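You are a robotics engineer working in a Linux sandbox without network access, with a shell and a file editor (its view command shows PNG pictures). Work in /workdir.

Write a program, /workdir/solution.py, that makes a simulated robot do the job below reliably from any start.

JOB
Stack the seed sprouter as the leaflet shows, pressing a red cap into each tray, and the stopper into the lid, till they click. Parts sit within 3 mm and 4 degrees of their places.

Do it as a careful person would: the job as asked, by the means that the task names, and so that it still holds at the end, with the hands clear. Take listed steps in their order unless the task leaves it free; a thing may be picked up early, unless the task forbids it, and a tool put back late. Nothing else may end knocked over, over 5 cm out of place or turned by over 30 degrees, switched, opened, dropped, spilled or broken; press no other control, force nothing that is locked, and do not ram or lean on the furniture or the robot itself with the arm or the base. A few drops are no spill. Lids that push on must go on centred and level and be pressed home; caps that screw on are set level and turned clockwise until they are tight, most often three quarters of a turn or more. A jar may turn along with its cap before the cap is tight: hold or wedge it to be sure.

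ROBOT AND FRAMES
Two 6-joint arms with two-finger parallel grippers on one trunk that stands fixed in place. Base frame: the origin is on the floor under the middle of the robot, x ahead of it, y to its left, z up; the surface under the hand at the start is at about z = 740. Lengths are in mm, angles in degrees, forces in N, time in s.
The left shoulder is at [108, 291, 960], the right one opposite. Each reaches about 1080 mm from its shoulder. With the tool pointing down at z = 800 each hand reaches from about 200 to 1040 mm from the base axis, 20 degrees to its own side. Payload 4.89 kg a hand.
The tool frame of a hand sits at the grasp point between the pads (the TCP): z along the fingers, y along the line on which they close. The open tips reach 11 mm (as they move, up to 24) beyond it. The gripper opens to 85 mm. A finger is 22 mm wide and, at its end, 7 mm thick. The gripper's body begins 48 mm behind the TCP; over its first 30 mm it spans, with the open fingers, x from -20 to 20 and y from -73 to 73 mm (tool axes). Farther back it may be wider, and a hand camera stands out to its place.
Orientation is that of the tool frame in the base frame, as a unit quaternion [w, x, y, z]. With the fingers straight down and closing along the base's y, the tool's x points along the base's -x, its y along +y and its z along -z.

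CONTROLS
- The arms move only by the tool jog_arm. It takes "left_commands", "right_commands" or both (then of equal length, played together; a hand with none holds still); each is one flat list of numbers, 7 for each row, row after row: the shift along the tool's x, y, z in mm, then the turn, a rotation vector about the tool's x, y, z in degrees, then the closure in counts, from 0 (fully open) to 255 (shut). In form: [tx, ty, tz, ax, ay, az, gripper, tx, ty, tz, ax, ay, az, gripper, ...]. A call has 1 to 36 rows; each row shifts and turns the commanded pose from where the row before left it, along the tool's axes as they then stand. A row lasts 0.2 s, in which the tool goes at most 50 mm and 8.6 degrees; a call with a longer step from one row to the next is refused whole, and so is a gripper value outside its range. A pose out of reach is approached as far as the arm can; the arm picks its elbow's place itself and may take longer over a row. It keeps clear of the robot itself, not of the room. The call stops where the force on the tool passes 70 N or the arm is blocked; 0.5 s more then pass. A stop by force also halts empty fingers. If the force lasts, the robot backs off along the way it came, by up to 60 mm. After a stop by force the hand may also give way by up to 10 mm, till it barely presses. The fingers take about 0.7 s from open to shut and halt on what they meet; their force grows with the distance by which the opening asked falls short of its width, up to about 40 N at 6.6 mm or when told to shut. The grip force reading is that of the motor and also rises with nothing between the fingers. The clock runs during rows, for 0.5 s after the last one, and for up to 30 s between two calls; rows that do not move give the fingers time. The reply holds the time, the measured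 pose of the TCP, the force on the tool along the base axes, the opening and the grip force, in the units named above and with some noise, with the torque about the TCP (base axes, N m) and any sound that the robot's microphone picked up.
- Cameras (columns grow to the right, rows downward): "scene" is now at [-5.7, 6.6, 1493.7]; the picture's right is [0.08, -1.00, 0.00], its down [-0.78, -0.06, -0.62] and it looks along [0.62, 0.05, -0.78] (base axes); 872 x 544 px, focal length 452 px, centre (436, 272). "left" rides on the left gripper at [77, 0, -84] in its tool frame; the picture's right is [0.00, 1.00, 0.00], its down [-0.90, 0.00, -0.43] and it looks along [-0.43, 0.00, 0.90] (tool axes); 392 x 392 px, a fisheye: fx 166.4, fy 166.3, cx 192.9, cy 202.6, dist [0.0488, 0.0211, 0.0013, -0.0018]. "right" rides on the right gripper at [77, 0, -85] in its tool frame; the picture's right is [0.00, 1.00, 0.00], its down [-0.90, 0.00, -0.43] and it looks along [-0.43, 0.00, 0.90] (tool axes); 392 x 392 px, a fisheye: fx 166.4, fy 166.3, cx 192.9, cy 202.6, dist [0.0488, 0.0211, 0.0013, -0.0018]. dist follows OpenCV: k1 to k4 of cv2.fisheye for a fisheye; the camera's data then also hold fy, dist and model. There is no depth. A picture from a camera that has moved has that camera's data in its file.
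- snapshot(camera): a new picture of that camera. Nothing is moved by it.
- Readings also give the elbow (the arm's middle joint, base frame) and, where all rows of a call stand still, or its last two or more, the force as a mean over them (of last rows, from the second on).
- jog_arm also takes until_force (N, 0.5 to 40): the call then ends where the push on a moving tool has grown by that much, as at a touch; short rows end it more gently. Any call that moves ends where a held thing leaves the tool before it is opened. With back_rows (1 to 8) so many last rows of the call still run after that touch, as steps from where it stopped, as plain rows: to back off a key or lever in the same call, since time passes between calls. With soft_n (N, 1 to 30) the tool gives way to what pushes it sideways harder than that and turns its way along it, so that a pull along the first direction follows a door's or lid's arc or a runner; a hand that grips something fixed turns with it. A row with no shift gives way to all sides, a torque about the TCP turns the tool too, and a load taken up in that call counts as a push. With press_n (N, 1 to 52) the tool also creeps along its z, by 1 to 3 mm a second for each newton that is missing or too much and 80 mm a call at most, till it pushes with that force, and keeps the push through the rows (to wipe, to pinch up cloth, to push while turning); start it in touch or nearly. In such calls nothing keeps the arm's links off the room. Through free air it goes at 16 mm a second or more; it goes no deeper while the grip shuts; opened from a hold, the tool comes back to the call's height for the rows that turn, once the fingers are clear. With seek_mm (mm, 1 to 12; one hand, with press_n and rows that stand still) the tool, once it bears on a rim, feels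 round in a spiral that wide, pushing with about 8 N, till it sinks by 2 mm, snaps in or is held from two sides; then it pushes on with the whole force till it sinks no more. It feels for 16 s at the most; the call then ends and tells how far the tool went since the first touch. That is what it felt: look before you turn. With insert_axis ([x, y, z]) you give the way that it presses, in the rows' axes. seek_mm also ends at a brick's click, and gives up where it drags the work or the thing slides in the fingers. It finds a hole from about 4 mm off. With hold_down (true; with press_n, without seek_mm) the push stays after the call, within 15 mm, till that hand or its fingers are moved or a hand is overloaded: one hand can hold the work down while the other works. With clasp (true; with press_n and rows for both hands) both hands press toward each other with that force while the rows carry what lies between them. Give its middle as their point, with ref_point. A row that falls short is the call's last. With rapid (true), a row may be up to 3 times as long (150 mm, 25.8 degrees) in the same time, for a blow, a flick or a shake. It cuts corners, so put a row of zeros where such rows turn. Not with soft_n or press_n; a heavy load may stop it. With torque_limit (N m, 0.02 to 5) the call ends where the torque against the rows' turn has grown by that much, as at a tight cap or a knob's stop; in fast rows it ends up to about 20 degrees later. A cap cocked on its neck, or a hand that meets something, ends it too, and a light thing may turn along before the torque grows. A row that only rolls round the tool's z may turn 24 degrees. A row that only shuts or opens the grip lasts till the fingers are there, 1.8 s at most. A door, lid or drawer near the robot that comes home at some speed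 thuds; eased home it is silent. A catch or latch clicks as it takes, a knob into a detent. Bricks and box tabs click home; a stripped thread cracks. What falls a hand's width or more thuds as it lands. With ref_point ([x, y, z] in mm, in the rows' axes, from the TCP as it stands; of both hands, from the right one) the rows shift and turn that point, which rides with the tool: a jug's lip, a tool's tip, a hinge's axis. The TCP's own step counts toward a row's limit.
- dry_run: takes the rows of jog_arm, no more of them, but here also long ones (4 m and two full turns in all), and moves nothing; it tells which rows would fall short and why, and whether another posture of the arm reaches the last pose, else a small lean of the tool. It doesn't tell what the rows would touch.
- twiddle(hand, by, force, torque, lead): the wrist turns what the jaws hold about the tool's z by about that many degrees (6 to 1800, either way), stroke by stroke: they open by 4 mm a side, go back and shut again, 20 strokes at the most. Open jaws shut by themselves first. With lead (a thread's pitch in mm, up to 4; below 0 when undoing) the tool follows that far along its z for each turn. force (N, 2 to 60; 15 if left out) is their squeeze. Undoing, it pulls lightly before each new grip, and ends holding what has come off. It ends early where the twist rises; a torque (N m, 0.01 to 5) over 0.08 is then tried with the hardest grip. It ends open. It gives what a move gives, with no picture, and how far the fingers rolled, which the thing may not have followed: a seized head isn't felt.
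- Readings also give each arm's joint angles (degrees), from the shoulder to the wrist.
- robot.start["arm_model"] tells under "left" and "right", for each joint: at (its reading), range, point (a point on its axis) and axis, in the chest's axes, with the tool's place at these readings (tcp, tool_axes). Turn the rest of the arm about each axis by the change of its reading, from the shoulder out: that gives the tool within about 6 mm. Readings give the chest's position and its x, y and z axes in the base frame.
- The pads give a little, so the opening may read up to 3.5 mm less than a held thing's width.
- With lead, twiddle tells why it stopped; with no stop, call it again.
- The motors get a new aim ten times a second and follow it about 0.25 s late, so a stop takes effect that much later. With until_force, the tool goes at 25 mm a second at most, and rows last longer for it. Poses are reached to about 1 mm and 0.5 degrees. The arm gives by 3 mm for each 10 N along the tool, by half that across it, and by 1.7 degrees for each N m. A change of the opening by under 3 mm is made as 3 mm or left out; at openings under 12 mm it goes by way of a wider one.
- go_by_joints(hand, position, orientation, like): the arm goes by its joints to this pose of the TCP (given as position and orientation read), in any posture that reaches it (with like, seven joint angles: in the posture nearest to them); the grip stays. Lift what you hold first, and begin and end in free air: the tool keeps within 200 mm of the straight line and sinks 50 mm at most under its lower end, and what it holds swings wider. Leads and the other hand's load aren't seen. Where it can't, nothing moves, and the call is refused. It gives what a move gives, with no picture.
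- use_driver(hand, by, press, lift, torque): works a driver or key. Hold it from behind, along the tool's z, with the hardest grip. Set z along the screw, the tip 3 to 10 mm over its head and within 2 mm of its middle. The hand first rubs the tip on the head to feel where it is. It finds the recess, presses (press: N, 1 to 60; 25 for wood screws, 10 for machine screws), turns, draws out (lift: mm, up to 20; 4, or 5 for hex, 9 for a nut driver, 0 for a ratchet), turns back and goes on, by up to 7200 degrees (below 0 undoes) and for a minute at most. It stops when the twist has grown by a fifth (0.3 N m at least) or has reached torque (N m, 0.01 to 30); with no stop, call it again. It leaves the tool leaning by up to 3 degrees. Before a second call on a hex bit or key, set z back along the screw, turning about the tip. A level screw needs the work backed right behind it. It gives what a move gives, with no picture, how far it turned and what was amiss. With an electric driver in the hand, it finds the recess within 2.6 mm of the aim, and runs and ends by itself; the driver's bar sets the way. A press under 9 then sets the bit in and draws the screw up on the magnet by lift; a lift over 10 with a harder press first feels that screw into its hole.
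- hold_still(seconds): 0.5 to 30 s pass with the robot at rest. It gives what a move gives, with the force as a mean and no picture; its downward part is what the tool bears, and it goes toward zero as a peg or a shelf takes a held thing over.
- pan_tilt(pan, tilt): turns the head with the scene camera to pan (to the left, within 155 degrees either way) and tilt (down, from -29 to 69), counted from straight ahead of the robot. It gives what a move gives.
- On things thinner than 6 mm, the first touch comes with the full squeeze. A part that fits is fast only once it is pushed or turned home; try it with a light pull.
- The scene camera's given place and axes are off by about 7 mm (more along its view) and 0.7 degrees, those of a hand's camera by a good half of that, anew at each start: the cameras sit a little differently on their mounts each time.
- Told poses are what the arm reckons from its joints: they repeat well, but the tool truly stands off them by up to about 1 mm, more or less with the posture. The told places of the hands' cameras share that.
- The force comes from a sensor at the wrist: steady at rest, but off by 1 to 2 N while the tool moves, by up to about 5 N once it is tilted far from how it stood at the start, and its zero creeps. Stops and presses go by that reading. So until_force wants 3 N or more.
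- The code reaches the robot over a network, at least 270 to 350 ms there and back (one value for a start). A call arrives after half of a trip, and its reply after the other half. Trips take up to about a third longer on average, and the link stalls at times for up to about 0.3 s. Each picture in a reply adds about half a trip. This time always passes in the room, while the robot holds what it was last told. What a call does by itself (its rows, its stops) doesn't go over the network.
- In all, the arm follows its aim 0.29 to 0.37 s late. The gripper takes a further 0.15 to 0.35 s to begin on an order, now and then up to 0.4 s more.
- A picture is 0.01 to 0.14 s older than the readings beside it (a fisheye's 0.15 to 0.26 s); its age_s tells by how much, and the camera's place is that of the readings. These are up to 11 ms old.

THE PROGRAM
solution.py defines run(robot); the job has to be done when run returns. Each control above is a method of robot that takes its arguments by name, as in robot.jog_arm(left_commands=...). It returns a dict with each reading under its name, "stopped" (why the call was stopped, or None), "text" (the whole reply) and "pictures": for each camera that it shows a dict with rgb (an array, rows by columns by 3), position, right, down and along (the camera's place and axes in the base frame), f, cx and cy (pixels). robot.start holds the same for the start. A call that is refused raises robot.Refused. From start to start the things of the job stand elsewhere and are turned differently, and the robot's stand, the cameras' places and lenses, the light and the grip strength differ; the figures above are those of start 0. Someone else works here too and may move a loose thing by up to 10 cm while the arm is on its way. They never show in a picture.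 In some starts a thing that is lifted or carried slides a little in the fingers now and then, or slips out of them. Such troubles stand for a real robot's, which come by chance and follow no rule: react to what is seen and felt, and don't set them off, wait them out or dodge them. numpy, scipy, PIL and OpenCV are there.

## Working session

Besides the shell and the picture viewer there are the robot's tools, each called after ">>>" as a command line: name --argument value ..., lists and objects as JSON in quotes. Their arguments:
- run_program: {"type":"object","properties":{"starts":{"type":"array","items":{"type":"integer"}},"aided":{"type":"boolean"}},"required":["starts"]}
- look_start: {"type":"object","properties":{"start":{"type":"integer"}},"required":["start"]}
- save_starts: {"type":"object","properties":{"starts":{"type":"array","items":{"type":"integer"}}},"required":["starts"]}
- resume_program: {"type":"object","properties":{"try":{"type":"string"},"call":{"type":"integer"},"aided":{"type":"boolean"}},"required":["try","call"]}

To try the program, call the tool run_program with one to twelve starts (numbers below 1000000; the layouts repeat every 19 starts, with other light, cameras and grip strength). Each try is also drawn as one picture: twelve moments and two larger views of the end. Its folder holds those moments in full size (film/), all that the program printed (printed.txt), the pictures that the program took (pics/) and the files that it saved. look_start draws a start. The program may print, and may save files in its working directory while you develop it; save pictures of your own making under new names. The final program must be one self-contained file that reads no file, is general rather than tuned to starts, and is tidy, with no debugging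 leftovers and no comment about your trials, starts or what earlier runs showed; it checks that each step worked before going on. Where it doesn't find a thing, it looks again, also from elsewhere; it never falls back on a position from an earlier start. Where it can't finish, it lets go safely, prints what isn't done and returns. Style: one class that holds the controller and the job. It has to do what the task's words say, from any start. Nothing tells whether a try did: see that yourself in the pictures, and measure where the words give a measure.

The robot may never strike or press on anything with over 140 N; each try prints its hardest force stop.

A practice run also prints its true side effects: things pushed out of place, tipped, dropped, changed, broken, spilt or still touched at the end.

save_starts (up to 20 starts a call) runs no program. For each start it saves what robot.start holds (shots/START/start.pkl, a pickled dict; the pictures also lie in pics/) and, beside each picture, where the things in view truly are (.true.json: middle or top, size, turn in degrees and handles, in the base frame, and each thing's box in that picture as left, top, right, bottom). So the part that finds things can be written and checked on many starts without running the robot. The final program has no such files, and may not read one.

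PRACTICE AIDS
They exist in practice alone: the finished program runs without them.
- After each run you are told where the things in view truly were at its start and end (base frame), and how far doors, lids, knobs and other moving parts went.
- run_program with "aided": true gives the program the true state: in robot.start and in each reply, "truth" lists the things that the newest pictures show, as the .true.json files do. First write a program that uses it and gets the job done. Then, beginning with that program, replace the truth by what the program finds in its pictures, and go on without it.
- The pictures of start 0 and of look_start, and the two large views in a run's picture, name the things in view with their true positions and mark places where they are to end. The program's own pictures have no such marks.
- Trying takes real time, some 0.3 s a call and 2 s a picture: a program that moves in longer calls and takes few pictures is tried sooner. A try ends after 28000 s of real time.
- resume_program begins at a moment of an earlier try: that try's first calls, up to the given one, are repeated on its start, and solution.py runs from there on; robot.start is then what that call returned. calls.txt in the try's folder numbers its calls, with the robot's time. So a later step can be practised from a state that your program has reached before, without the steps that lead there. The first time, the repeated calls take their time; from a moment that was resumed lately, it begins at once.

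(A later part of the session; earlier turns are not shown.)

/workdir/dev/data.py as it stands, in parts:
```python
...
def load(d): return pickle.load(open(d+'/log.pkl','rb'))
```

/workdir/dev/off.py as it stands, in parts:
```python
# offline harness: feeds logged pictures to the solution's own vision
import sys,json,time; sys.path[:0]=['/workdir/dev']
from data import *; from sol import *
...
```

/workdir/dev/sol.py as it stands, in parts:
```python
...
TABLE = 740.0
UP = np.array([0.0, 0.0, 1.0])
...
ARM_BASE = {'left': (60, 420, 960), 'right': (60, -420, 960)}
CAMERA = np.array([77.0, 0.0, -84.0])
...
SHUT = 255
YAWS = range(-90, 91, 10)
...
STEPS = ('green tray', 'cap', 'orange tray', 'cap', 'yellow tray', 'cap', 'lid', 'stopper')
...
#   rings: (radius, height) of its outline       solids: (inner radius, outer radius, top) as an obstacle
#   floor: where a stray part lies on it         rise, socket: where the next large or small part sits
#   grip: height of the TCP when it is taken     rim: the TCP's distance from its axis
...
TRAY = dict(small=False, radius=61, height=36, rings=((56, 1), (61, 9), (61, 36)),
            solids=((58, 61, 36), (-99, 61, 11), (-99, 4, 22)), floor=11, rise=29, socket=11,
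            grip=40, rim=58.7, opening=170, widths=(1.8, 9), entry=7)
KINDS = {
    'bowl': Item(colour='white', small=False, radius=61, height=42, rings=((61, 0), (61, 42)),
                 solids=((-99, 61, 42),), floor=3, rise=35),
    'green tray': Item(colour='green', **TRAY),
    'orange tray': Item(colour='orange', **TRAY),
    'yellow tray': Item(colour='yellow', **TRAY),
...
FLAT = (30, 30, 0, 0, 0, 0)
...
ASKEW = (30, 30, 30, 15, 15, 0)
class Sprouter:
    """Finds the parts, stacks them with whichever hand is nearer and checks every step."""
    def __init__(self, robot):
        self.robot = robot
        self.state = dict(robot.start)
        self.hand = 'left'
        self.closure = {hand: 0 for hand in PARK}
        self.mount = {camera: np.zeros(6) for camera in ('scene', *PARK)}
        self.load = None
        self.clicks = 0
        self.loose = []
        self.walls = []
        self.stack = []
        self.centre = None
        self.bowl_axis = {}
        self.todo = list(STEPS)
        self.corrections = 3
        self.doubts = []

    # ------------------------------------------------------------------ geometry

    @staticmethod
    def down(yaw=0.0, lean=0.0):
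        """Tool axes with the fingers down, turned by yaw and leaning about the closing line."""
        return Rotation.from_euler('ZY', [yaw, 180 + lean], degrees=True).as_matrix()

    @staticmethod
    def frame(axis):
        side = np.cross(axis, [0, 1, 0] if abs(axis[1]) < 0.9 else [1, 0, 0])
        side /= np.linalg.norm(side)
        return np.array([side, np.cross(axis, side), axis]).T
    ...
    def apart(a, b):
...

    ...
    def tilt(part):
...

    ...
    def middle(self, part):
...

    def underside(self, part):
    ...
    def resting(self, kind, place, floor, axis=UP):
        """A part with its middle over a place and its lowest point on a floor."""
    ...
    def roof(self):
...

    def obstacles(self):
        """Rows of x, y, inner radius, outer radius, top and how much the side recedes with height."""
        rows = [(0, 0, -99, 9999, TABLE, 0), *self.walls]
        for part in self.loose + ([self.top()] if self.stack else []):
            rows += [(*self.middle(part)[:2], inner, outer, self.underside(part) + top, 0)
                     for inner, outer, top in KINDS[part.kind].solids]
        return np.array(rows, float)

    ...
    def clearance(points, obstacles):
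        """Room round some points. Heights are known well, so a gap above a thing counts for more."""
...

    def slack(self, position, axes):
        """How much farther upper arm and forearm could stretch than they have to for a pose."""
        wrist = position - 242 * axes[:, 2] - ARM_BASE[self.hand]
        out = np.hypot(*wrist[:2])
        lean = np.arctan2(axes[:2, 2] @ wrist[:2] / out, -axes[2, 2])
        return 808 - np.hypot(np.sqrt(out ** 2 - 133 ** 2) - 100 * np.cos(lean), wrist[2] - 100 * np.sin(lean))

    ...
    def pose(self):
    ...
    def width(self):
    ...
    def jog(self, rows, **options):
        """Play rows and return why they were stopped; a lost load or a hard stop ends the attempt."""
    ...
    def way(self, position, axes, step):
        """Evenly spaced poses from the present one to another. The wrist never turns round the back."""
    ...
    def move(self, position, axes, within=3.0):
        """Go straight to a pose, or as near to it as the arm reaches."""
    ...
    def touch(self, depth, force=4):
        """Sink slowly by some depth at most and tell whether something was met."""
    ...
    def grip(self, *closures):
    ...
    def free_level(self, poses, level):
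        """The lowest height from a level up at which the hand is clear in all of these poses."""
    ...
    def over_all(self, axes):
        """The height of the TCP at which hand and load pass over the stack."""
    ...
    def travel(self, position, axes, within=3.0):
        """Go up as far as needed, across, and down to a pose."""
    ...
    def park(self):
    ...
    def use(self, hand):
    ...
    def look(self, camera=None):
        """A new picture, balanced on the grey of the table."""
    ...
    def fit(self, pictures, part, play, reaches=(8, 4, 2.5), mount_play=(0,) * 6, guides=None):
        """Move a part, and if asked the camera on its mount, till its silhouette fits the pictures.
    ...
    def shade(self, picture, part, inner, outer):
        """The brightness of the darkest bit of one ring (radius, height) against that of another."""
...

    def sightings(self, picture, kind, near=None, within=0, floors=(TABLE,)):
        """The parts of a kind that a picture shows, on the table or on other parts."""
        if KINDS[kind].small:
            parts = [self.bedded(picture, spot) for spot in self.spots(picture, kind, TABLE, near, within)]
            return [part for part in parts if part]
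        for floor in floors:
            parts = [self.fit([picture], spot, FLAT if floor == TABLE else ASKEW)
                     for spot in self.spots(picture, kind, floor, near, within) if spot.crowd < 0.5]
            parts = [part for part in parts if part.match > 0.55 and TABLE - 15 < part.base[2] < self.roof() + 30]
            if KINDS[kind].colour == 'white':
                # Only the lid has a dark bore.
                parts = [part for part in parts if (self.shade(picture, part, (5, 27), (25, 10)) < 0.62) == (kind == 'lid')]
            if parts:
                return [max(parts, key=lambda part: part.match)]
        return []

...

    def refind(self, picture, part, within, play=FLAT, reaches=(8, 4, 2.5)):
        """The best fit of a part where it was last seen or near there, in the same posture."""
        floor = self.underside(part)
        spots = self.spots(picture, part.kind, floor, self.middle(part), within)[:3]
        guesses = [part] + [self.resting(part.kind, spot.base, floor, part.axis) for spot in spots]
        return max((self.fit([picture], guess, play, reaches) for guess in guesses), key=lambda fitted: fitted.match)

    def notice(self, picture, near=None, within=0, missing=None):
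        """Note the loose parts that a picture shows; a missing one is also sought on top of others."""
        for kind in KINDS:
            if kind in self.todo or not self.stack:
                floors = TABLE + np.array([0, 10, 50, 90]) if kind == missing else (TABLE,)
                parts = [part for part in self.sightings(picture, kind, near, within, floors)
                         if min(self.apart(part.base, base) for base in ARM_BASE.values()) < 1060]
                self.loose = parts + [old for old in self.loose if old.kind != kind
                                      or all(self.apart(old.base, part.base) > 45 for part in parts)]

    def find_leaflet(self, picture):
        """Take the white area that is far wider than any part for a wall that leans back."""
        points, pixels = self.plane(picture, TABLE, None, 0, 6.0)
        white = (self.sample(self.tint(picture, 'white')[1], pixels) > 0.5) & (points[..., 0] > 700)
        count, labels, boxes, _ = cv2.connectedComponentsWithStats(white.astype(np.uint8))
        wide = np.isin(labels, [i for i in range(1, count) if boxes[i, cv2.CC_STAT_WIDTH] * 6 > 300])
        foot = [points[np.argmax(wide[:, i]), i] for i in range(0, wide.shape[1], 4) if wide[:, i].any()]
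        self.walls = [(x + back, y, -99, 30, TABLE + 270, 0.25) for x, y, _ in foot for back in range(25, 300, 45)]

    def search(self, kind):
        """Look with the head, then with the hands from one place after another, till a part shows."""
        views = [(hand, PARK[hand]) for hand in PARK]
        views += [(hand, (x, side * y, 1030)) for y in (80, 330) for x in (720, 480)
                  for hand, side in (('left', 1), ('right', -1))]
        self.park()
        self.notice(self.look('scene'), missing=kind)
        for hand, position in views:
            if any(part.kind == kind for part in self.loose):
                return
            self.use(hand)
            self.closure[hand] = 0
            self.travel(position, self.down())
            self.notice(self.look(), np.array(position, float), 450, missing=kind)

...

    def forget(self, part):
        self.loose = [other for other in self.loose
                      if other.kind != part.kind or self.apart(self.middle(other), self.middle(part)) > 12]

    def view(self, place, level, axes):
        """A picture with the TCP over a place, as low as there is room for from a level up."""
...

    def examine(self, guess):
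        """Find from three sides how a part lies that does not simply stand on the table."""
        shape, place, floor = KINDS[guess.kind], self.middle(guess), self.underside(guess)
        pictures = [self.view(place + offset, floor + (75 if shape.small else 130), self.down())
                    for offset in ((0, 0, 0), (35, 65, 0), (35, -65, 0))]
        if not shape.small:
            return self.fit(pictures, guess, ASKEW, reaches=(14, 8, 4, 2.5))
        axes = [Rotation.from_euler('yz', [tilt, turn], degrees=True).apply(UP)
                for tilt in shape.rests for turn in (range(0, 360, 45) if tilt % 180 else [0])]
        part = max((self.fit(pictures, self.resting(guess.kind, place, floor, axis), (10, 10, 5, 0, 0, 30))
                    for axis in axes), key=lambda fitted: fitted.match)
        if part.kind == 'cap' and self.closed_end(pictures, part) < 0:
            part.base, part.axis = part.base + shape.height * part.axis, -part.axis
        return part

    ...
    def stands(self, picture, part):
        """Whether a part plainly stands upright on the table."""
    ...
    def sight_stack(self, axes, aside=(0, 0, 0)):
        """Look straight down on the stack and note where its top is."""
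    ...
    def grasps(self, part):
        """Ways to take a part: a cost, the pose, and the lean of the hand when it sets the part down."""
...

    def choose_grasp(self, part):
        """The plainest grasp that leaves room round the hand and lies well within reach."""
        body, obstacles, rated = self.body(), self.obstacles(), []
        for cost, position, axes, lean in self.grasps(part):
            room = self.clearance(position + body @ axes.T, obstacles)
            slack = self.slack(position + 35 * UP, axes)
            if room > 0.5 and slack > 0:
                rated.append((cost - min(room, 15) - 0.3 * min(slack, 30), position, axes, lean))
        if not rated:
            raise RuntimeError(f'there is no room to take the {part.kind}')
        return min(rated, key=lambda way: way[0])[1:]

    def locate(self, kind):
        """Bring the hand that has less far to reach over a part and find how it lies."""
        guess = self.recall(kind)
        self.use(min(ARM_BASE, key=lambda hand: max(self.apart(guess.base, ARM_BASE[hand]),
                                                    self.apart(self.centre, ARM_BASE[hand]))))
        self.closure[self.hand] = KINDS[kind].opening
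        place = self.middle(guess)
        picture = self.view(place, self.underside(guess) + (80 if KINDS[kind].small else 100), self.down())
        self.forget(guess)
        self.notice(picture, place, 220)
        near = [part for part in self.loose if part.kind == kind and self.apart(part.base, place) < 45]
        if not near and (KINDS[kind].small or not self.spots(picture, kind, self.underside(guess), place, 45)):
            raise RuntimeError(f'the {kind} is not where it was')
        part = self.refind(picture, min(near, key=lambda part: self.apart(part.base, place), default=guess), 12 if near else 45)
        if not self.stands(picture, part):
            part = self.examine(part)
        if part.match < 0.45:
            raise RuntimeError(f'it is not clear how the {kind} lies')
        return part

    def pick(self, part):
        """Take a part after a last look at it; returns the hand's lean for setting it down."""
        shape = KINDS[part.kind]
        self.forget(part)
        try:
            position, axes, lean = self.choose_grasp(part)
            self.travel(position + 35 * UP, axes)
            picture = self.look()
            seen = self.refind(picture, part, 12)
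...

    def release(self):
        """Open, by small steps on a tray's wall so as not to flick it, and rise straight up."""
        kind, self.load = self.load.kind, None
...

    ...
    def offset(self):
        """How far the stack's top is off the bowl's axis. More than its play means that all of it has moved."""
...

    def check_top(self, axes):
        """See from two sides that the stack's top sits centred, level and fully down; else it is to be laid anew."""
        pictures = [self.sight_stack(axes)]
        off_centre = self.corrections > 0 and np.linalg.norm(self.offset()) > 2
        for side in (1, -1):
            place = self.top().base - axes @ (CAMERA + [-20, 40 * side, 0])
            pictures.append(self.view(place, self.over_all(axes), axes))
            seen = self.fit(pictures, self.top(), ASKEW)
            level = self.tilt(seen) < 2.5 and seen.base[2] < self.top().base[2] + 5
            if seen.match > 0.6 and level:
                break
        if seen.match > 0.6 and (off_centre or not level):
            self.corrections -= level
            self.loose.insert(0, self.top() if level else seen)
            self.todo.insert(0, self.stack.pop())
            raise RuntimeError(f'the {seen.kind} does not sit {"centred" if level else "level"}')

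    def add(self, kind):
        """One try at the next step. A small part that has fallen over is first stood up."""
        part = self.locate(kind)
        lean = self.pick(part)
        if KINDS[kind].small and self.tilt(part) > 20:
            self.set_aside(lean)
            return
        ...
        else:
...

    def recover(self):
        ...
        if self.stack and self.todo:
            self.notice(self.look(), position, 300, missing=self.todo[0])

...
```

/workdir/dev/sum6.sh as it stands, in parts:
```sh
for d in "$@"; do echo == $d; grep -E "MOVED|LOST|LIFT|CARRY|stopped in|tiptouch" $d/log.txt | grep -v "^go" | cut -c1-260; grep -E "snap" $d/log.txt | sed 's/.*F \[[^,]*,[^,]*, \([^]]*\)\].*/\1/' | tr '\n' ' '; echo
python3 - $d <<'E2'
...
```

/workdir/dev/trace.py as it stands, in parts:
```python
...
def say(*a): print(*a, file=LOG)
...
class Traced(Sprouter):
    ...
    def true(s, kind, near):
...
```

```bash
cd /workdir && cp dev/sol.py dev/sol_v3.py && cat > dev/ed.py <<'E'
class Ed:
    def __init__(s, path='/workdir/dev/sol.py'): s.path=path; s.s=open(path).read()
    def swap(s, start, end, new):
        a = s.s.index(start); b = s.s.index(end, a); s.s = s.s[:a] + new + s.s[b:]
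    def rep(s, old, new):
        assert s.s.count(old) == 1, (s.s.count(old), old); s.s = s.s.replace(old, new)
    def save(s): compile(s.s, s.path, 'exec'); open(s.path,'w').write(s.s)
E
python3 - <<'E'
import sys; sys.path.insert(0,'/workdir/dev')
from ed import Ed
e = Ed(); rep, swap = e.rep, e.swap
rep('''            solids=((58, 61, 36), (-99, 61, 11), (-99, 4, 22)), floor=11, rise=29, socket=11,
''', '''            solids=((-99, 61, 36),), inside=((58, 130, 36), (-99, 61, 11), (-99, 4, 22)), floor=11, rise=29, socket=11,
''')
rep('''#   floor: where a stray part lies on it ''', '''#   inside: its solids for a hand that reaches into it
#   floor: where a stray part lies on it ''')
swap("    def obstacles(self", "    @staticmethod\n    def clearance", '''    def placed(self):
        """Every part whose place is known, the stack counting as its top."""
        return self.loose + ([self.top()] if self.stack else [])

    def obstacles(self, target=None):
        """Rows of x, y, inner radius, outer radius, top and how much the side recedes with height."""
        rows = [(0, 0, -99, 9999, TABLE, 0), *self.walls]
        for part in self.placed():
            entered = target and 'tray' in part.kind and self.apart(self.middle(target), part.base) < 58
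            rows += [(*self.middle(part)[:2], inner, outer, self.underside(part) + top, 0)
                     for inner, outer, top in (KINDS[part.kind].inside if entered else KINDS[part.kind].solids)]
        return np.array(rows, float)

''')
rep('''    def slack(self, position, axes):''', '''    def in_sight(self, part, position, axes, obstacles):
        """From 1 for a clear line of sight from the hand's camera to a part, down to 0 and less for a blocked one."""
        foot = np.append(self.middle(part)[:2], self.underside(part) + 7)
        room = self.clearance(np.linspace(foot, position + axes @ CAMERA, 40), obstacles)
        return min(room / (KINDS[part.kind].radius + 6), 1)

    def slack(self, position, axes):''')

swap("    def sightings(self", "    def refind(self", '''    def large_sightings(self, picture, kind, near, within, floors):
        """The large part of a kind if a picture shows it, on the table or on other parts."""
        for floor in floors:
            parts = [self.fit([picture], spot, FLAT if floor == TABLE else ASKEW)
                     for spot in self.spots(picture, kind, floor, near, within) if spot.crowd < 0.5]
            parts = [part for part in parts if part.match > 0.55 and TABLE - 15 < part.base[2] < self.roof() + 30]
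            if KINDS[kind].colour == 'white':
                # Only the lid has a dark bore.
                parts = [part for part in parts
                         if (self.shade(picture, part, (5, 27), (25, 10)) < 0.62) == (kind == 'lid')]
            if parts:
                return [max(parts, key=lambda part: part.match)]
        return []

    def small_sightings(self, picture, kind, near, within, beds):
        """The small parts of a kind that a picture shows, on the table or lying on one of the beds."""
        parts = [spot for spot in self.spots(picture, kind, TABLE, near, within) if spot.score - 0.7 * spot.crowd > 0.45
                 and all(self.apart(spot.base, wall) > wall[3] for wall in self.walls)]
        for bed in beds:
            spots = self.spots(picture, kind, bed.base[2] + KINDS[bed.kind].floor, bed.base, 62)
            parts += [spot for spot in spots if spot.score > 0.55 and spot.crowd > 0.4
                      and self.apart(spot.base, bed.base) < 55]
        return parts

''')
swap("    def notice(self", "    def find_leaflet(", '''    def notice(self, picture, near=None, within=0, sought=None):
        """Note the loose parts that a picture shows; the kind that is sought may also lie on top of others."""
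        for kind in [kind for kind in KINDS if kind in self.todo or not self.stack]:
            if KINDS[kind].small:
                beds = [part for part in self.placed() if kind == sought and not KINDS[part.kind].small]
                parts = self.small_sightings(picture, kind, near, within, beds)
            else:
                floors = TABLE + np.array([0, 10, 50, 90] if kind == sought else [0])
                parts = self.large_sightings(picture, kind, near, within, floors)
            parts = [part for part in parts if min(self.apart(part.base, base) for base in ARM_BASE.values()) < 1060]
            same = 25 if KINDS[kind].small else np.inf
            self.loose = parts + [old for old in self.loose if old.kind != kind
                                  or all(self.apart(old.base, part.base) > same for part in parts)]

''')
swap("    def search(self", "    def forget(self", '''    def known(self, kind):
        return [part for part in self.loose if part.kind == kind]

    def missing(self, kind):
        return len(self.known(kind)) < max(self.todo.count(kind), 1)

    def search(self, kind):
        """Look with the head, then with the hands from one place after another, till none of a kind is missing."""
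        views = [(hand, (x, side * y, 1030)) for y in (80, 330) for x in (720, 480)
                 for hand, side in (('left', 1), ('right', -1))]
        self.park()
        self.notice(self.look('scene'), sought=kind)
        for hand, position in sorted(views, key=lambda view: view[0] != self.hand):
            if not self.missing(kind):
                return
            self.use(hand)
            self.closure[hand] = 0
            self.travel(position, self.down())
            self.notice(self.look(), np.array(position, float), 450, sought=kind)

    def recall(self, kind):
        """The part of a kind to go for: one that lies on another first, else the nearest to the stack."""
        if self.missing(kind):
            self.search(kind)
        parts = self.known(kind)
        if not parts:
            raise RuntimeError(f'no {kind} is to be seen')
        if len(parts) > 1:
            parts.sort(key=lambda part: (self.underside(part) < TABLE + 5, self.apart(part.base, self.centre)))
        return parts[0]

''')
swap("    def examine(self", "        if not shape.small:\n            return self.fit(pictures, guess, ASKEW", '''    def inspect(self, part, count=1):
        """Pictures of a part from sides well apart from which nothing hides it."""
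        place, obstacles = self.middle(part), self.obstacles(part)
        level = self.underside(part) + (80 if KINDS[part.kind].small else 110)
        merit, pictures = {}, []
        for yaw in YAWS:
            height = self.free_level([(place, self.down(yaw))], level)
            sight = self.in_sight(part, np.append(place[:2], height), self.down(yaw), obstacles)
            merit[yaw] = 30 * sight - 0.1 * (height - level) - 0.05 * abs(yaw)
        for _ in range(count):
            chosen = max(merit, key=merit.get)
            pictures.append(self.view(place, level, self.down(chosen)))
            merit = {yaw: value - 0.4 * max(60 - abs(yaw - chosen), 0) for yaw, value in merit.items()}
        return pictures

    def examine(self, guess):
        """Find from three sides how a part lies that does not simply stand on the table."""
        shape, place, floor = KINDS[guess.kind], self.middle(guess), self.underside(guess)
        pictures = self.inspect(guess, 3)
''')
swap("    def choose_grasp(self", "    def release(self", '''    def choose_grasp(self, part):
        """The plainest grasp that leaves room round the hand, lies well within reach and keeps the part in sight."""
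        body, obstacles, rated = self.body(), self.obstacles(part), []
        for cost, position, axes, lean in self.grasps(part):
            room = self.clearance(position + body @ axes.T, obstacles)
            slack = self.slack(position + 35 * UP, axes)
            if room > 0.5 and slack > 0:
                sight = max(self.in_sight(part, position + 35 * UP, axes, obstacles), 0)
                rated.append((cost - min(room, 15) - 0.3 * min(slack, 30) - 4 * sight, position, axes, lean))
        if not rated:
            raise RuntimeError(f'there is no room to take the {part.kind}')
        return min(rated, key=lambda way: way[0])[1:]

    def locate(self, kind):
        """Bring the hand that has less far to reach over a part and find how it lies."""
        guess = self.recall(kind)
        place = self.middle(guess)
        self.use(min(ARM_BASE, key=lambda hand: max(self.apart(ARM_BASE[hand], end) for end in (place, self.centre))))
        self.closure[self.hand] = KINDS[kind].opening
        self.forget(guess)
        picture, = self.inspect(guess)
        self.notice(picture, place, 220, sought=kind)
        near = [part for part in self.known(kind) if self.apart(part.base, place) < 35]
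        if not near and self.known(kind) and not KINDS[kind].small:
            raise RuntimeError(f'the {kind} has moved')
        if not near and not self.spots(picture, kind, self.underside(guess), place, 35):
            raise RuntimeError(f'the {kind} is not where it was')
        part = min(near, key=lambda part: self.apart(part.base, place), default=guess)
        self.forget(part)
        part = self.refind(picture, part, 12 if near else 35)
        if not self.stands(picture, part):
            part = self.examine(part)
        if part.match < 0.45:
            raise RuntimeError(f'it is not clear how the {kind} lies')
        return part

    def pick(self, part):
        """Take a part after a last look at it; returns the hand's lean for setting it down."""
        shape = KINDS[part.kind]
        position, axes, lean = self.choose_grasp(part)
        self.travel(position + 35 * UP, axes)
        if self.in_sight(part, *self.pose(), self.obstacles(part)) > 0.6:
            seen = self.refind(self.look(), part, 12)
            if seen.match < 0.4 or self.apart(seen.base, part.base) > 5:
                raise RuntimeError(f'the {part.kind} has moved')
            position, part = position + seen.base - part.base, seen
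        self.move(position + 30 * UP, axes, within=0.6)
        if self.touch(self.pose()[0][2] - position[2], force=8) and self.pose()[0][2] > position[2] + 3:
            raise RuntimeError(f'the fingers met something above the {part.kind}')
        self.grip(SHUT)
        if not shape.widths[0] < self.width() < shape.widths[1]:
            raise RuntimeError(f'the fingers missed the {part.kind}')
        # The fingers centre what they close on, and turn a tray square to them.
        miss = self.pose()[0] - position
        left = miss * UP if 'tray' in part.kind else miss - miss @ axes[:, 1] * axes[:, 1]
        self.load = Item(kind=part.kind, base=(part.base - position - left) @ axes, axis=part.axis @ axes)
        self.move([*position[:2], max(self.over_all(axes), position[2] + 25)], axes)
        return lean

''')
swap("    def check_top(self", "    def add(self", '''    def check_top(self, axes):
        """See from two sides that the stack's top sits centred, level and fully down; else it is to be laid anew."""
        pictures = [self.sight_stack(axes)]
        centred = np.linalg.norm(self.offset()) < 2
        for side in (1, -1):
            place = self.top().base - axes @ (CAMERA + [-20, 40 * side, 0])
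            pictures.append(self.view(place, self.over_all(axes), axes))
            seen = self.fit(pictures, self.top(), ASKEW)
            level = self.tilt(seen) < 2.5 and seen.base[2] < self.top().base[2] + 5
            if seen.match > 0.6 and level:
                break
        if centred and (level or seen.match < 0.6):
            return
        fault = f'the {seen.kind} does not sit {"centred" if level else "level"}'
        if not self.corrections:
            self.doubts.append(fault)
            return
        self.corrections -= 1
        self.loose.insert(0, self.top() if level else seen)
        self.todo.insert(0, self.stack.pop())
        raise RuntimeError(fault)

''')
rep("self.corrections = 3", "self.corrections = 5")
rep("position, 300, missing=self.todo[0])", "position, 300, sought=self.todo[0])")
e.save()
E
cat > /tmp/a.py <<'E'
import sys; sys.path[:0]=['/workdir/dev']
import sol
from sol import *
class F: start={}
V=Sprouter(F()); V.centre=np.array([630.,100])
full=['bowl','green tray','orange tray','yellow tray','lid']
for lim in (90,):
  sol.YAWS=range(-lim,lim+1,10)
  for kind,n in (('cap',2),('cap',3),('cap',4),('stopper',5)):
    V.stack=full[:n]; V.closure['left']=KINDS[kind].opening
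    print(lim,kind,n)
    for d in (72,80,90,100,110):
        row=[]
        for b in range(0,181,45):
            part=V.resting(kind,V.centre+d*np.array([np.cos(np.radians(b)),np.sin(np.radians(b))]),740)
            try:
                p,R,l=V.choose_grasp(part)
                row.append('%3.0f(%4.0f,%3.0f) %4.1f'%(V.clearance(p+V.body()@R.T,V.obstacles()),np.degrees(np.arctan2(-R[0,1],R[1,1])),l,V.in_sight(part,p+35*UP,R,V.obstacles(part))))
            except RuntimeError: row.append('   ---            ')
        print(' ',d,' |'.join(row))
E
python3 /tmp/a.py
```

```text
90 cap 2
  72   7(  -0,  0) -0.9 |  6(  40,  0) -0.9 |  7( -90,  0)  0.8 |  6( -40,  0)  0.8 |  7(  -0,  0)  0.8
  80  15(  -0,  0) -0.6 | 13(  40,  0) -0.6 | 15( -90,  0)  1.0 | 13( -40,  0)  1.0 | 15(  -0,  0)  1.0
  90  20(  -0, 15)  0.8 | 15(  30, 15)  0.9 | 17( -80,  0)  1.0 | 18( -40,  0)  1.0 | 20(  -0,  0)  1.0
  100  18( -20,  0)  0.6 | 22(  30,  0)  0.5 | 18( -70,  0)  1.0 | 22( -30,  0)  1.0 | 30(  -0,  0)  1.0
  110  40(  -0,  0)  1.0 | 15(  10,  0)  1.0 | 19( -60,  0)  1.0 | 15( -10,  0)  1.0 | 40(  -0,  0)  1.0
90 cap 3
  72   7(  -0,  0) -1.7 |  6(  40,  0) -1.7 |  7( -90,  0)  0.8 |  6( -40,  0)  0.8 |  7(  -0,  0)  0.8
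  80  15(  -0,  0) -1.3 | 13(  40,  0) -1.3 | 15( -90,  0)  1.0 | 13( -40,  0)  1.0 | 15(  -0,  0)  1.0
  90  20(  -0,  0) -0.9 | 18(  40,  0) -0.9 | 17( -80,  0)  1.0 | 18( -40,  0)  1.0 | 20(  -0,  0)  1.0
  100  30(  -0, 15)  0.9 | 16(  10, 15)  1.0 | 18( -70,  0)  1.0 | 22( -30,  0)  1.0 | 30(  -0,  0)  1.0
  110  16( -30,  0)  0.8 | 23(  20,  0)  0.5 | 16( -60,  0)  1.0 | 23( -20,  0)  1.0 | 40(  -0,  0)  1.0
90 cap 4
  72   9(  -0, 30)  0.4 |  7(  40, 30)  0.4 |  9( -90,-30)  0.8 |  7( -40,-30)  0.8 |  9(  -0,-30)  0.8
  80  16(  -0, 30)  1.0 | 15(  40, 30)  1.0 | 16( -90,-30)  1.0 | 15( -40,-30)  1.0 | 16(  -0,-30)  1.0
  90  21(  -0, 30)  1.0 | 16(  30, 30)  1.0 | 18( -80,-30)  1.0 | 16( -30,-30)  1.0 | 21(  -0,-30)  1.0
  100  31(  -0, 30)  1.0 | 18(  10, 30)  1.0 | 14( -90,-15)  1.0 | 14( -40,-15)  1.0 | 14(  -0,-15)  1.0
  110  16(  -0, 15)  1.0 | 16(  40, 15)  1.0 | 15( -50,-15)  1.0 | 16(  -0,-15)  1.0 | 24(  -0,-15)  1.0
90 stopper 5
  72  11(  -0, 30)  0.3 |  9(  40, 30)  0.3 | 11( -90,-30)  0.6 |  9( -40,-30)  0.6 | 11(  -0,-30)  0.6
  80  18(  -0, 30)  0.7 | 16(  40, 30)  0.7 | 14( -90,-30)  1.0 | 16( -40,-30)  1.0 | 14(  -0,-30)  1.0
  90  23(  -0, 30)  1.0 | 16(  30, 30)  1.0 | 19( -80,-30)  1.0 | 16( -30,-30)  1.0 | 23(  -0,-30)  1.0
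  100  33(  -0, 30)  1.0 | 16(  10, 30)  1.0 | 14( -90,-15)  1.0 | 14( -40,-15)  1.0 | 14(  -0,-15)  1.0
  110  16(  -0, 15)  0.7 | 16(  40, 15)  0.8 | 15( -50,-15)  1.0 | 16(  -0,-15)  1.0 | 24(  -0,-15)  1.0
```

```bash
cd /workdir && python3 - <<'E'
import sys; sys.path.insert(0,'/workdir/dev')
from ed import Ed
e = Ed(); rep, swap = e.rep, e.swap
rep('''        points += product((-54, 62, 98), (-22, 0, 22), (-79, -110))
        points += [(46 * np.cos(a), 46 * np.sin(a), z) for a in np.arange(12) * np.pi / 6 for z in (-90, -160, -230)]
''', '''        points += product((-20, 20), (-35, 0, 35), (-45, -75))
        points += product((-54, 62, 98), (-22, 0, 22), (-75, -110))
        points += [(46 * np.cos(a), 46 * np.sin(a), z) for a in np.arange(12) * np.pi / 6 for z in (-86, -160, -230)]
''')
e.save()
E
cat > dev/drop.py <<'E'

import json
class Dropper(Traced):
    """dev only: lets go of a load at planned moments. plan: {(step, try number): where}"""
    plan = {}
    def due(s, where):
        step = len(STEPS) - len(s.todo)
        p = s.plan.get(step)
        if p and p[0][0] == where: return p.pop(0)
    def drop(s):
        say('   DROP', s.load.kind, s.pose()[0])
        z = [0.] * 6
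        s.robot.jog_arm(**{s.hand + '_commands': (z + [60]) * 4})
        s.jog([np.zeros(6)] * 6)
    def pick(s, part):
        r = super().pick(part)
        p = s.due('pick')
        if p:
            if len(p) > 1: s.move([*s.pose()[0][:2], p[1]], s.pose()[1])
            s.drop()
        return r
    def check_load(s, picture):
        p = s.due('stack')
        if p:
            if len(p) > 1:
                pos, R = s.pose(); s.move([*(s.centre + p[1] - (R @ s.load.base)[:2]), pos[2]], R)
            s.drop()
        return super().check_load(picture)
def run(robot):
    s = Dropper(robot)
    g = [t for t in robot.start['truth'] if 'green' in t['name']][0]['centre']
    s.plan = PLANS[int(g[0])]
    try: s.run()
    finally: s.save()
E
python3 - <<'E'
import json
for s in range(19):
    T=json.load(open(f'/workdir/shots/{s}/pics/000_scene.true.json'))['things']
    print(s,[t['centre'][:2] for t in T if 'green' in t['name']],end='; ')
E
```

```text
0 [[657.0, 482.0]]; 1 [[519.0, 199.0]]; 2 [[515.0, 114.0]]; 3 [[388.0, 138.0]]; 4 [[397.0, 83.0]]; 5 [[505.0, 320.0]]; 6 [[585.0, 302.0]]; 7 [[643.0, 438.0]]; 8 [[550.0, 356.0]]; 9 [[447.0, 279.0]]; 10 [[556.0, 240.0]]; 11 [[397.0, 106.0]]; 12 [[498.0, 449.0]]; 13 [[531.0, 274.0]]; 14 [[556.0, 306.0]]; 15 [[596.0, 245.0]]; 16 [[667.0, 247.0]]; 17 [[451.0, 226.0]]; 18 [[682.0, 446.0]]; 
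```

```bash
cd /workdir && cat dev/sol.py dev/trace.py dev/drop.py > solution.py && cat >> solution.py <<'E'
PLANS = {
 657: {1: [('pick',)], 3: [('stack', (25, 20))], 7: [('pick',)]},
 550: {0: [('pick',)], 2: [('pick',)], 6: [('pick',)], 7: [('stack', (38, 0))]},
 447: {1: [('stack',)], 5: [('pick',)], 4: [('pick',)], 7: [('stack',)]},
 667: {1: [('stack', (-40, 0))], 2: [('stack', (12, 8))], 6: [('stack', (-15, 10))], 7: [('pick', 800)]},
 451: {0: [('stack',)], 3: [('pick', 800)], 5: [('stack', (0, 42))], 6: [('stack',)]},
 643: {},
}
E
```

```text
(no output)
```

>>> run_program --starts '[0,8,9,16,17,7]' --aided true

```text
start 0: the program ran to its end; ended at 873 s after 467 calls; force stops 0; side effects: none; picture: runs/021_start0/film.png
truly, at the start (base frame, mm): green seed tray middle [657.0, 482.0, 758.0], turned 65.0 degrees; orange seed tray middle [663.0, -57.0, 758.0], turned -24.0 degrees; yellow seed tray middle [770.0, 136.0, 758.0], turned 104.0 degrees; sprouter lid middle [616.0, -274.0, 753.0], turned -153.0 degrees; siphon cap middle [551.0, 327.0, 748.0], turned -44.0 degrees; siphon cap middle [435.0, 235.0, 748.0], turned 62.0 degrees; siphon cap middle [391.0, 51.0, 748.0], turned 78.0 degrees; vent stopper middle [762.0, 276.0, 750.0], turned 114.0 degrees; sprouter bowl middle [580.0, 100.0, 761.0], turned -90.0 degrees
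truly, at the end (base frame, mm): green seed tray middle [579.0, 100.0, 793.0], turned 66.0 degrees; orange seed tray middle [580.0, 101.0, 822.0], turned -23.0 degrees; yellow seed tray middle [580.0, 101.0, 851.0], turned 104.0 degrees; sprouter lid middle [580.0, 100.0, 876.0], turned -153.0 degrees; vent stopper middle [580.0, 100.0, 900.0], turned -42.0 degrees
Trying again: the cap slipped out of the fingers
Trying again: the cap slipped out of the fingers
Trying again: the stopper slipped out of the fingers
Trying again: the stopper does not go into its seat
Trying again: the stopper slipped out of the fingers
Not sure: no click was heard from the stopper on the lid
The sprouter is stacked.

start 8: the program ran to its end; ended at 782 s after 380 calls; force stops 0; side effects: none; picture: runs/021_start8/film.png
truly, at the start (base frame, mm): green seed tray middle [550.0, 356.0, 758.0], turned -152.0 degrees; orange seed tray middle [698.0, -69.0, 758.0], turned -18.0 degrees; yellow seed tray middle [771.0, 190.0, 758.0], turned -32.0 degrees; sprouter lid middle [419.0, -28.0, 753.0], turned 108.0 degrees; siphon cap middle [555.0, -181.0, 748.0], turned -164.0 degrees; siphon cap middle [516.0, -151.0, 748.0], turned 129.0 degrees; siphon cap middle [687.0, 34.0, 748.0], turned -97.0 degrees; vent stopper middle [753.0, 402.0, 750.0], turned 87.0 degrees; sprouter bowl middle [580.0, 100.0, 761.0], turned -90.0 degrees; pot of basil middle [970.0, 597.0, 865.0], turned -90.0 degrees
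truly, at the end (base frame, mm): green seed tray middle [579.0, 99.0, 793.0], turned -153.0 degrees; orange seed tray middle [580.0, 100.0, 822.0], turned -17.0 degrees; yellow seed tray middle [579.0, 100.0, 851.0], turned -32.0 degrees; sprouter lid middle [579.0, 101.0, 876.0], turned 103.0 degrees; vent stopper middle [579.0, 101.0, 892.0], turned -166.0 degrees
Trying again: the green tray slipped out of the fingers
Trying again: the orange tray slipped out of the fingers
Trying again: the lid slipped out of the fingers
Trying again: the stopper slipped out of the fingers
The sprouter is stacked.

start 9: the program ran to its end; ended at 715 s after 375 calls; force stops 0; side effects: none; picture: runs/021_start9/film.png
truly, at the start (base frame, mm): green seed tray middle [447.0, 279.0, 758.0], turned -17.0 degrees; orange seed tray middle [706.0, -82.0, 758.0], turned -78.0 degrees; yellow seed tray middle [793.0, 393.0, 758.0], turned -162.0 degrees; sprouter lid middle [503.0, -273.0, 753.0], turned -104.0 degrees; siphon cap middle [517.0, -17.0, 748.0], turned 89.0 degrees; siphon cap middle [696.0, 60.0, 748.0], turned -86.0 degrees; siphon cap middle [481.0, -130.0, 748.0], turned 39.0 degrees; vent stopper middle [573.0, 323.0, 750.0], turned -88.0 degrees; sprouter bowl middle [580.0, 100.0, 761.0], turned -90.0 degrees
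truly, at the end (base frame, mm): green seed tray middle [580.0, 99.0, 793.0], turned -18.0 degrees; orange seed tray middle [580.0, 100.0, 822.0], turned -77.0 degrees; yellow seed tray middle [579.0, 100.0, 851.0], turned -163.0 degrees; sprouter lid middle [579.0, 101.0, 876.0], turned -103.0 degrees; vent stopper middle [579.0, 101.0, 892.0], turned -82.0 degrees
Trying again: the cap slipped out of the fingers
Trying again: the yellow tray slipped out of the fingers
Trying again: the cap slipped out of the fingers
Trying again: the stopper slipped out of the fingers
solution.py:236: RuntimeWarning: divide by zero encountered in divide
  return self.jog([[*(np.array(vector) / count @ self.pose()[1]), 0, 0, 0]] * count, **options)
solution.py:236: RuntimeWarning: invalid value encountered in divide
  return self.jog([[*(np.array(vector) / count @ self.pose()[1]), 0, 0, 0]] * count, **options)
Trying again: commands must be a list of 7 to 252 entries
The sprouter is stacked.

start 16: the program ran to its end; ended at 847 s after 431 calls; force stops 0; side effects: none; picture: runs/021_start16/film.png
truly, at the start (base frame, mm): green seed tray middle [667.0, 247.0, 758.0], turned 153.0 degrees; orange seed tray middle [780.0, -234.0, 758.0], turned 139.0 degrees; yellow seed tray middle [841.0, -4.0, 758.0], turned -120.0 degrees; sprouter lid middle [568.0, -261.0, 753.0], turned -21.0 degrees; siphon cap middle [490.0, 24.0, 748.0], turned -111.0 degrees; siphon cap middle [578.0, -114.0, 748.0], turned -67.0 degrees; siphon cap middle [484.0, -36.0, 748.0], turned -97.0 degrees; vent stopper middle [814.0, 228.0, 750.0], turned 131.0 degrees; sprouter bowl middle [680.0, 50.0, 761.0], turned -90.0 degrees; leaflet middle [1053.0, -193.0, 873.0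], turned -89.0 degrees
truly, at the end (base frame, mm): green seed tray middle [679.0, 49.0, 793.0], turned 157.0 degrees; orange seed tray middle [679.0, 50.0, 822.0], turned 148.0 degrees; yellow seed tray middle [680.0, 50.0, 851.0], turned -121.0 degrees; sprouter lid middle [681.0, 49.0, 876.0], turned -20.0 degrees; vent stopper middle [681.0, 49.0, 892.0], turned 141.0 degrees
Trying again: the cap slipped out of the fingers
Trying again: the green tray does not sit centred
Trying again: the yellow tray does not sit centred
Trying again: the lid slipped out of the fingers
Trying again: the stopper slipped out of the fingers
The sprouter is stacked.

start 17: the program ran to its end; ended at 859 s after 454 calls; force stops 0; side effects: none; picture: runs/021_start17/film.png
truly, at the start (base frame, mm): green seed tray middle [451.0, 226.0, 758.0], turned -119.0 degrees; orange seed tray middle [786.0, 21.0, 758.0], turned 111.0 degrees; yellow seed tray middle [721.0, 349.0, 758.0], turned 25.0 degrees; sprouter lid middle [428.0, -104.0, 753.0], turned -169.0 degrees; siphon cap middle [737.0, -106.0, 748.0], turned 50.0 degrees; siphon cap middle [644.0, -213.0, 748.0], turned -4.0 degrees; siphon cap middle [537.0, 79.0, 748.0], turned 150.0 degrees; vent stopper middle [502.0, 352.0, 750.0], turned -165.0 degrees; sprouter bowl middle [630.0, 50.0, 761.0], turned -90.0 degrees; leaflet middle [892.0, -293.0, 873.0], turned -87.0 degrees
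truly, at the end (base frame, mm): green seed tray middle [631.0, 49.0, 793.0], turned -122.0 degrees; orange seed tray middle [630.0, 50.0, 822.0], turned 145.0 degrees; yellow seed tray middle [630.0, 49.0, 851.0], turned 24.0 degrees; sprouter lid middle [428.0, -104.0, 753.0], turned -169.0 degrees; siphon cap middle [611.0, 89.0, 852.0], turned 79.0 degrees; vent stopper middle [502.0, 352.0, 750.0], turned -165.0 degrees; leaflet middle [892.0, -293.0, 873.0], turned -87.0 degrees
Trying again: the green tray slipped out of the fingers
Trying again: the cap slipped out of the fingers
Trying again: the cap slipped out of the fingers
Trying again: the cap slipped out of the fingers
Trying again: the yellow tray slipped out of the fingers
Trying again: the cap slipped out of the fingers
Trying again: there is no room to take the cap
Trying again: there is no room to take the cap
Trying again: there is no room to take the cap
Trying again: there is no room to take the cap
Trying again: there is no room to take the cap
Trying again: there is no room to take the cap
Trying again: there is no room to take the cap
Trying again: there is no room to take the cap
Trying again: there is no room to take the cap
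Trying again: there is no room to take the cap
Not done: cap, lid, stopper

start 7: the program ran to its end; ended at 542 s after 278 calls; force stops 0; side effects: none; picture: runs/021_start7/film.png
truly, at the start (base frame, mm): green seed tray middle [643.0, 438.0, 758.0], turned -148.0 degrees; orange seed tray middle [790.0, -127.0, 758.0], turned -99.0 degrees; yellow seed tray middle [840.0, 208.0, 758.0], turned -74.0 degrees; sprouter lid middle [770.0, -311.0, 753.0], turned 66.0 degrees; siphon cap middle [630.0, -257.0, 748.0], turned 40.0 degrees; siphon cap middle [679.0, -111.0, 748.0], turned -145.0 degrees; siphon cap middle [508.0, 30.0, 748.0], turned -33.0 degrees; vent stopper middle [790.0, 27.0, 750.0], turned 4.0 degrees; sprouter bowl middle [680.0, 50.0, 761.0], turned -90.0 degrees
truly, at the end (base frame, mm): green seed tray middle [680.0, 50.0, 793.0], turned -148.0 degrees; orange seed tray middle [679.0, 49.0, 822.0], turned -98.0 degrees; yellow seed tray middle [679.0, 49.0, 851.0], turned -75.0 degrees; sprouter lid middle [680.0, 50.0, 876.0], turned 66.0 degrees; vent stopper middle [680.0, 50.0, 892.0], turned -36.0 degrees
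The sprouter is stacked.
```

```bash
cd /workdir; for s in 0 8 9 16 17; do echo == $s; grep -n "DROP\|examine(\|RAISED\|closed_end\|stands.*False\|set_aside\|search\|thud" runs/021_start$s/log.txt | sed 's/(<.*>) ->/ ->/; s/(pic, /(/; s/((pic, pic, pic), .*) ->/ ->/' | cut -d: -f2- | cut -c1-190 | head -40; done
```

```text
== 0
   DROP cap [391.7  50.5 862.2]
   DROP cap [606.2 121.  893. ]
 287.9 put_in RAISED the cap slipped out of the fingers
 295.8 #33 l stands(<cap [607.  121.1 815. ] ax [0.0, 0.0, 1.0] m 0.74>) -> False shade 1.02
 305.8 #36 l closed_end((pic, pic), <cap [606.6 120.9 833.7] ax [0.0, -0.0, -1.0] m 0.69>) -> -0.83 
 305.8 #36 l examine -> <cap [606.6 120.9 816.7] ax [-0.0, 0.0, 1.0] m 0.69> true [605.0, 121.0, 823.0] tilt 0 [815.0, 832.0]
   DROP stopper [762.1 275.1 946.1]
 667.7 put_in RAISED the stopper does not go into its seat
 681.5 #66 l set_aside(-0.00) -> None 
 782.6 touch RAISED the stopper slipped out of the fingers
 782.6 put_in RAISED the stopper slipped out of the fingers
 790.9 #76 l stands(<stopper [589.  98. 872.] ax [0.0, 0.0, 1.0] m 0.90>) -> False shade 0.80
 800.8 #79 l examine -> <stopper [583.8  98.3 882. ] ax [0.0, 0.0, 1.0] m 0.83> true [583.0, 98.0, 900.0] tilt 180 [889.0, 910.0]
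== 8
   DROP green tray [549.9 298.3 842.5]
   DROP orange tray [698.5 -11.  871.1]
   DROP lid [418.9 -27.2 919.2]
   DROP stopper [617.3 101.3 944.1]
 607.0 put_in RAISED the stopper slipped out of the fingers
 616.3 #59 l stands(<stopper [613.   91.5 872. ] ax [0.0, 0.0, 1.0] m 0.78>) -> False shade 0.95
 628.8 #62 l examine -> <stopper [616.4 101.  880.4] ax [-0.27, -0.75, 0.6] m 0.79> true [614.0, 93.0, 885.0] tilt 51 [865.0, 905.0]
 660.2 #63 l set_aside(0) -> None 
 670.1 #64 r stands(<stopper [608.7 -91.8 740. ] ax [0.0, 0.0, 1.0] m 0.67>) -> False shade 0.97
 680.7 #67 r examine -> <stopper [608.1 -81.6 747.3] ax [0.01, -0.8, 0.6] m 0.86> true [608.0, -90.0, 752.0] tilt 51 [732.0, 772.0]
 713.9 #68 r set_aside(-26.50) -> None 
== 9
   DROP cap [657.6  99.3 863.7]
 128.4 put_in RAISED the cap slipped out of the fingers
 141.2 #21 l search(cap) -> None 
   DROP yellow tray [794.5 334.5 901. ]
   DROP cap [ 482.  -130.3  920.7]
   DROP stopper [656.   99.7 945.2]
 577.0 put_in RAISED the stopper slipped out of the fingers
 588.2 #62 l search(stopper) -> None 
 640.7 #65 l set_aside(30.00) -> None 
== 16
   DROP cap [641.2  48.8 863.1]
 146.4 put_in RAISED the cap slipped out of the fingers
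 155.8 #20 l stands(<cap [640.8  47.6 786. ] ax [0.0, 0.0, 1.0] m 0.63>) -> False shade 1.02
 167.2 #23 l closed_end((pic, pic), <cap [640.   48.4 804.9] ax [0.0, 0.0, -1.0] m 0.61>) -> -0.87 
 167.2 #23 l examine -> <cap [640.   48.4 787.9] ax [-0.0, -0.0, 1.0] m 0.61> true [640.0, 49.0, 794.0] tilt 0 [786.0, 803.0]
 228.2 check_top RAISED the green tray does not sit centred
 237.9 #29 l stands(<green tray [683.7  48.3 770.9] ax [-0.01, -0.02, 1.0] m 0.65>) -> False shade 1.47
 248.8 #32 l examine -> <green tray [681.8  48.1 775.5] ax [0.01, -0.0, 1.0] m 0.69> true [681.0, 49.0, 793.0] tilt 0 [775.0, 811.0]
   DROP orange tray [693.3 115.  870.6]
 575.2 check_top RAISED the yellow tray does not sit centred
 584.5 #58 l stands(<yellow tray [680.4  49.9 830. ] ax [-0.0, 0.0, 1.0] m 0.83>) -> False shade 1.17
 595.6 #61 l examine -> <yellow tray [678.8  49.9 834. ] ax [-0.0, -0.0, 1.0] m 0.81> true [678.0, 51.0, 851.0] tilt 0 [833.0, 869.0]
   DROP lid [665.   59.2 918.4]
 680.2 put_in RAISED the lid slipped out of the fingers
 692.5 #70 l stands(<lid [674.5  54.4 864.6] ax [0.11, -0.1, 0.99] m 0.95>) -> False shade 0.96
 703.0 #73 l examine -> <lid [674.   54.6 865.9] ax [0.11, -0.1, 0.99] m 0.95> true [676.0, 54.0, 878.0] tilt 9 [853.0, 903.0]
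   DROP stopper [814.7 227.5 800. ]
== 17
   DROP green tray [706.   50.7 842.7]
  81.4 put_in RAISED the green tray slipped out of the fingers
  89.6 #15 l stands(<green tray [708.6 113.  759.7] ax [0.29, 0.3, 0.91] m 0.62>) -> False shade 0.64
  99.8 #18 l examine -> <green tray [707.6 113.  762.9] ax [0.29, 0.29, 0.91] m 0.64> true [713.0, 118.0, 779.0] tilt 26 [733.0, 826.0]
   DROP cap [ 736.9 -107.2  799.9]
 300.1 #36 r stands(<cap [738.6 -83.  740. ] ax [0.0, 0.0, 1.0] m 0.37>) -> False shade 0.93
 310.2 #39 r closed_end((pic, pic), <cap [739.9 -91.7 747.8] ax [0.22, 0.98, 0.0] m 0.85>) -> 0.05 
 310.2 #39 r examine -> <cap [739.9 -91.7 747.8] ax [0.22, 0.98, 0.0] m 0.85> true [742.0, -83.0, 748.0] tilt 90 [738.0, 758.0]
 345.1 #40 r set_aside(0) -> None 
 354.5 #41 l stands(<cap [437.3 100.  740. ] ax [0.0, 0.0, 1.0] m 0.43>) -> False shade 0.97
 364.9 #44 l closed_end((pic, pic), <cap [438.6 108.7 748.2] ax [0.01, -1.0, 0.0] m 0.87>) -> -0.08 
 364.9 #44 l examine -> <cap [438.8  91.7 748.2] ax [-0.01, 1.0, -0.0] m 0.87> true [439.0, 100.0, 748.0] tilt 90 [738.0, 758.0]
 392.8 touch RAISED the cap slipped out of the fingers
 392.8 set_aside RAISED the cap slipped out of the fingers
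 401.7 #47 l stands(<cap [417.6 123.4 740. ] ax [0.0, 0.0, 1.0] m 0.63>) -> False shade 0.95
 412.1 #50 l closed_end((pic, pic), <cap [409.7 120.8 748.4] ax [0.96, 0.28, 0.0] m 0.85>) -> -0.16 
 412.1 #50 l examine -> <cap [426.  125.6 748.4] ax [-0.96, -0.28, -0.0] m 0.85> true [418.0, 123.0, 748.0] tilt 90 [738.0, 758.0]
 428.9 pick RAISED the cap slipped out of the fingers
   HEARD thud 519.7 sight_stack
 519.7 sight_stack RAISED the yellow tray slipped out of the fingers
 519.7 put_in RAISED the yellow tray slipped out of the fingers
 583.3 #66 l stands(<cap [318.9 166.3 740. ] ax [0.0, 0.0, 1.0] m 0.68>) -> False shade 0.93
 593.4 #69 l closed_end((pic, pic), <cap [311.2 163.6 748. ] ax [0.97, 0.26, 0.0] m 0.86>) -> 0.18 
 593.4 #69 l examine -> <cap [311.2 163.6 748. ] ax [0.97, 0.26, 0.0] m 0.86> true [320.0, 166.0, 748.0] tilt 90 [737.0, 758.0]
 623.9 #70 l set_aside(-45.00) -> None 
   DROP cap [629.8  91.8 919.8]
 653.4 put_in RAISED the cap slipped out of the fingers
 661.4 #75 l stands(<cap [612.2  87.4 844. ] ax [0.0, 0.0, 1.0] m 0.52>) -> False shade 0.97
 671.7 #78 l closed_end((pic, pic), <cap [602.6  90.3 852.9] ax [0.99, -0.16, 0.0] m 0.61>) -> 0.01 
 671.7 #78 l examine -> <cap [602.6  90.3 852.9] ax [0.99, -0.16, 0.0] m 0.61> true [611.0, 89.0, 852.0] tilt 90 [841.0, 862.0]
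 671.7 choose_grasp RAISED there is no room to take the cap
 671.7 pick RAISED there is no room to take the cap
 680.8 #80 l stands(<cap [612.1  87.8 844. ] ax [0.0, 0.0, 1.0] m 0.51>) -> False shade 0.96
 691.0 #83 l closed_end((pic, pic), <cap [602.7  90.  853.8] ax [0.99, -0.16, 0.0] m 0.60>) -> 0.03 
 691.0 #83 l examine -> <cap [602.7  90.  853.8] ax [0.99, -0.16, 0.0] m 0.60> true [611.0, 89.0, 852.0] tilt 90 [841.0, 862.0]
 691.0 choose_grasp RAISED there is no room to take the cap
 691.0 pick RAISED there is no room to take the cap
 700.4 #85 l stands(<cap [612.1  87.7 844. ] ax [0.0, 0.0, 1.0] m 0.53>) -> False shade 0.94
 710.8 #88 l closed_end((pic, pic), <cap [602.5  90.2 852.9] ax [0.99, -0.16, 0.0] m 0.57>) -> 0.07 
 710.8 #88 l examine -> <cap [602.5  90.2 852.9] ax [0.99, -0.16, 0.0] m 0.57> true [611.0, 89.0, 852.0] tilt 90 [841.0, 862.0]
```

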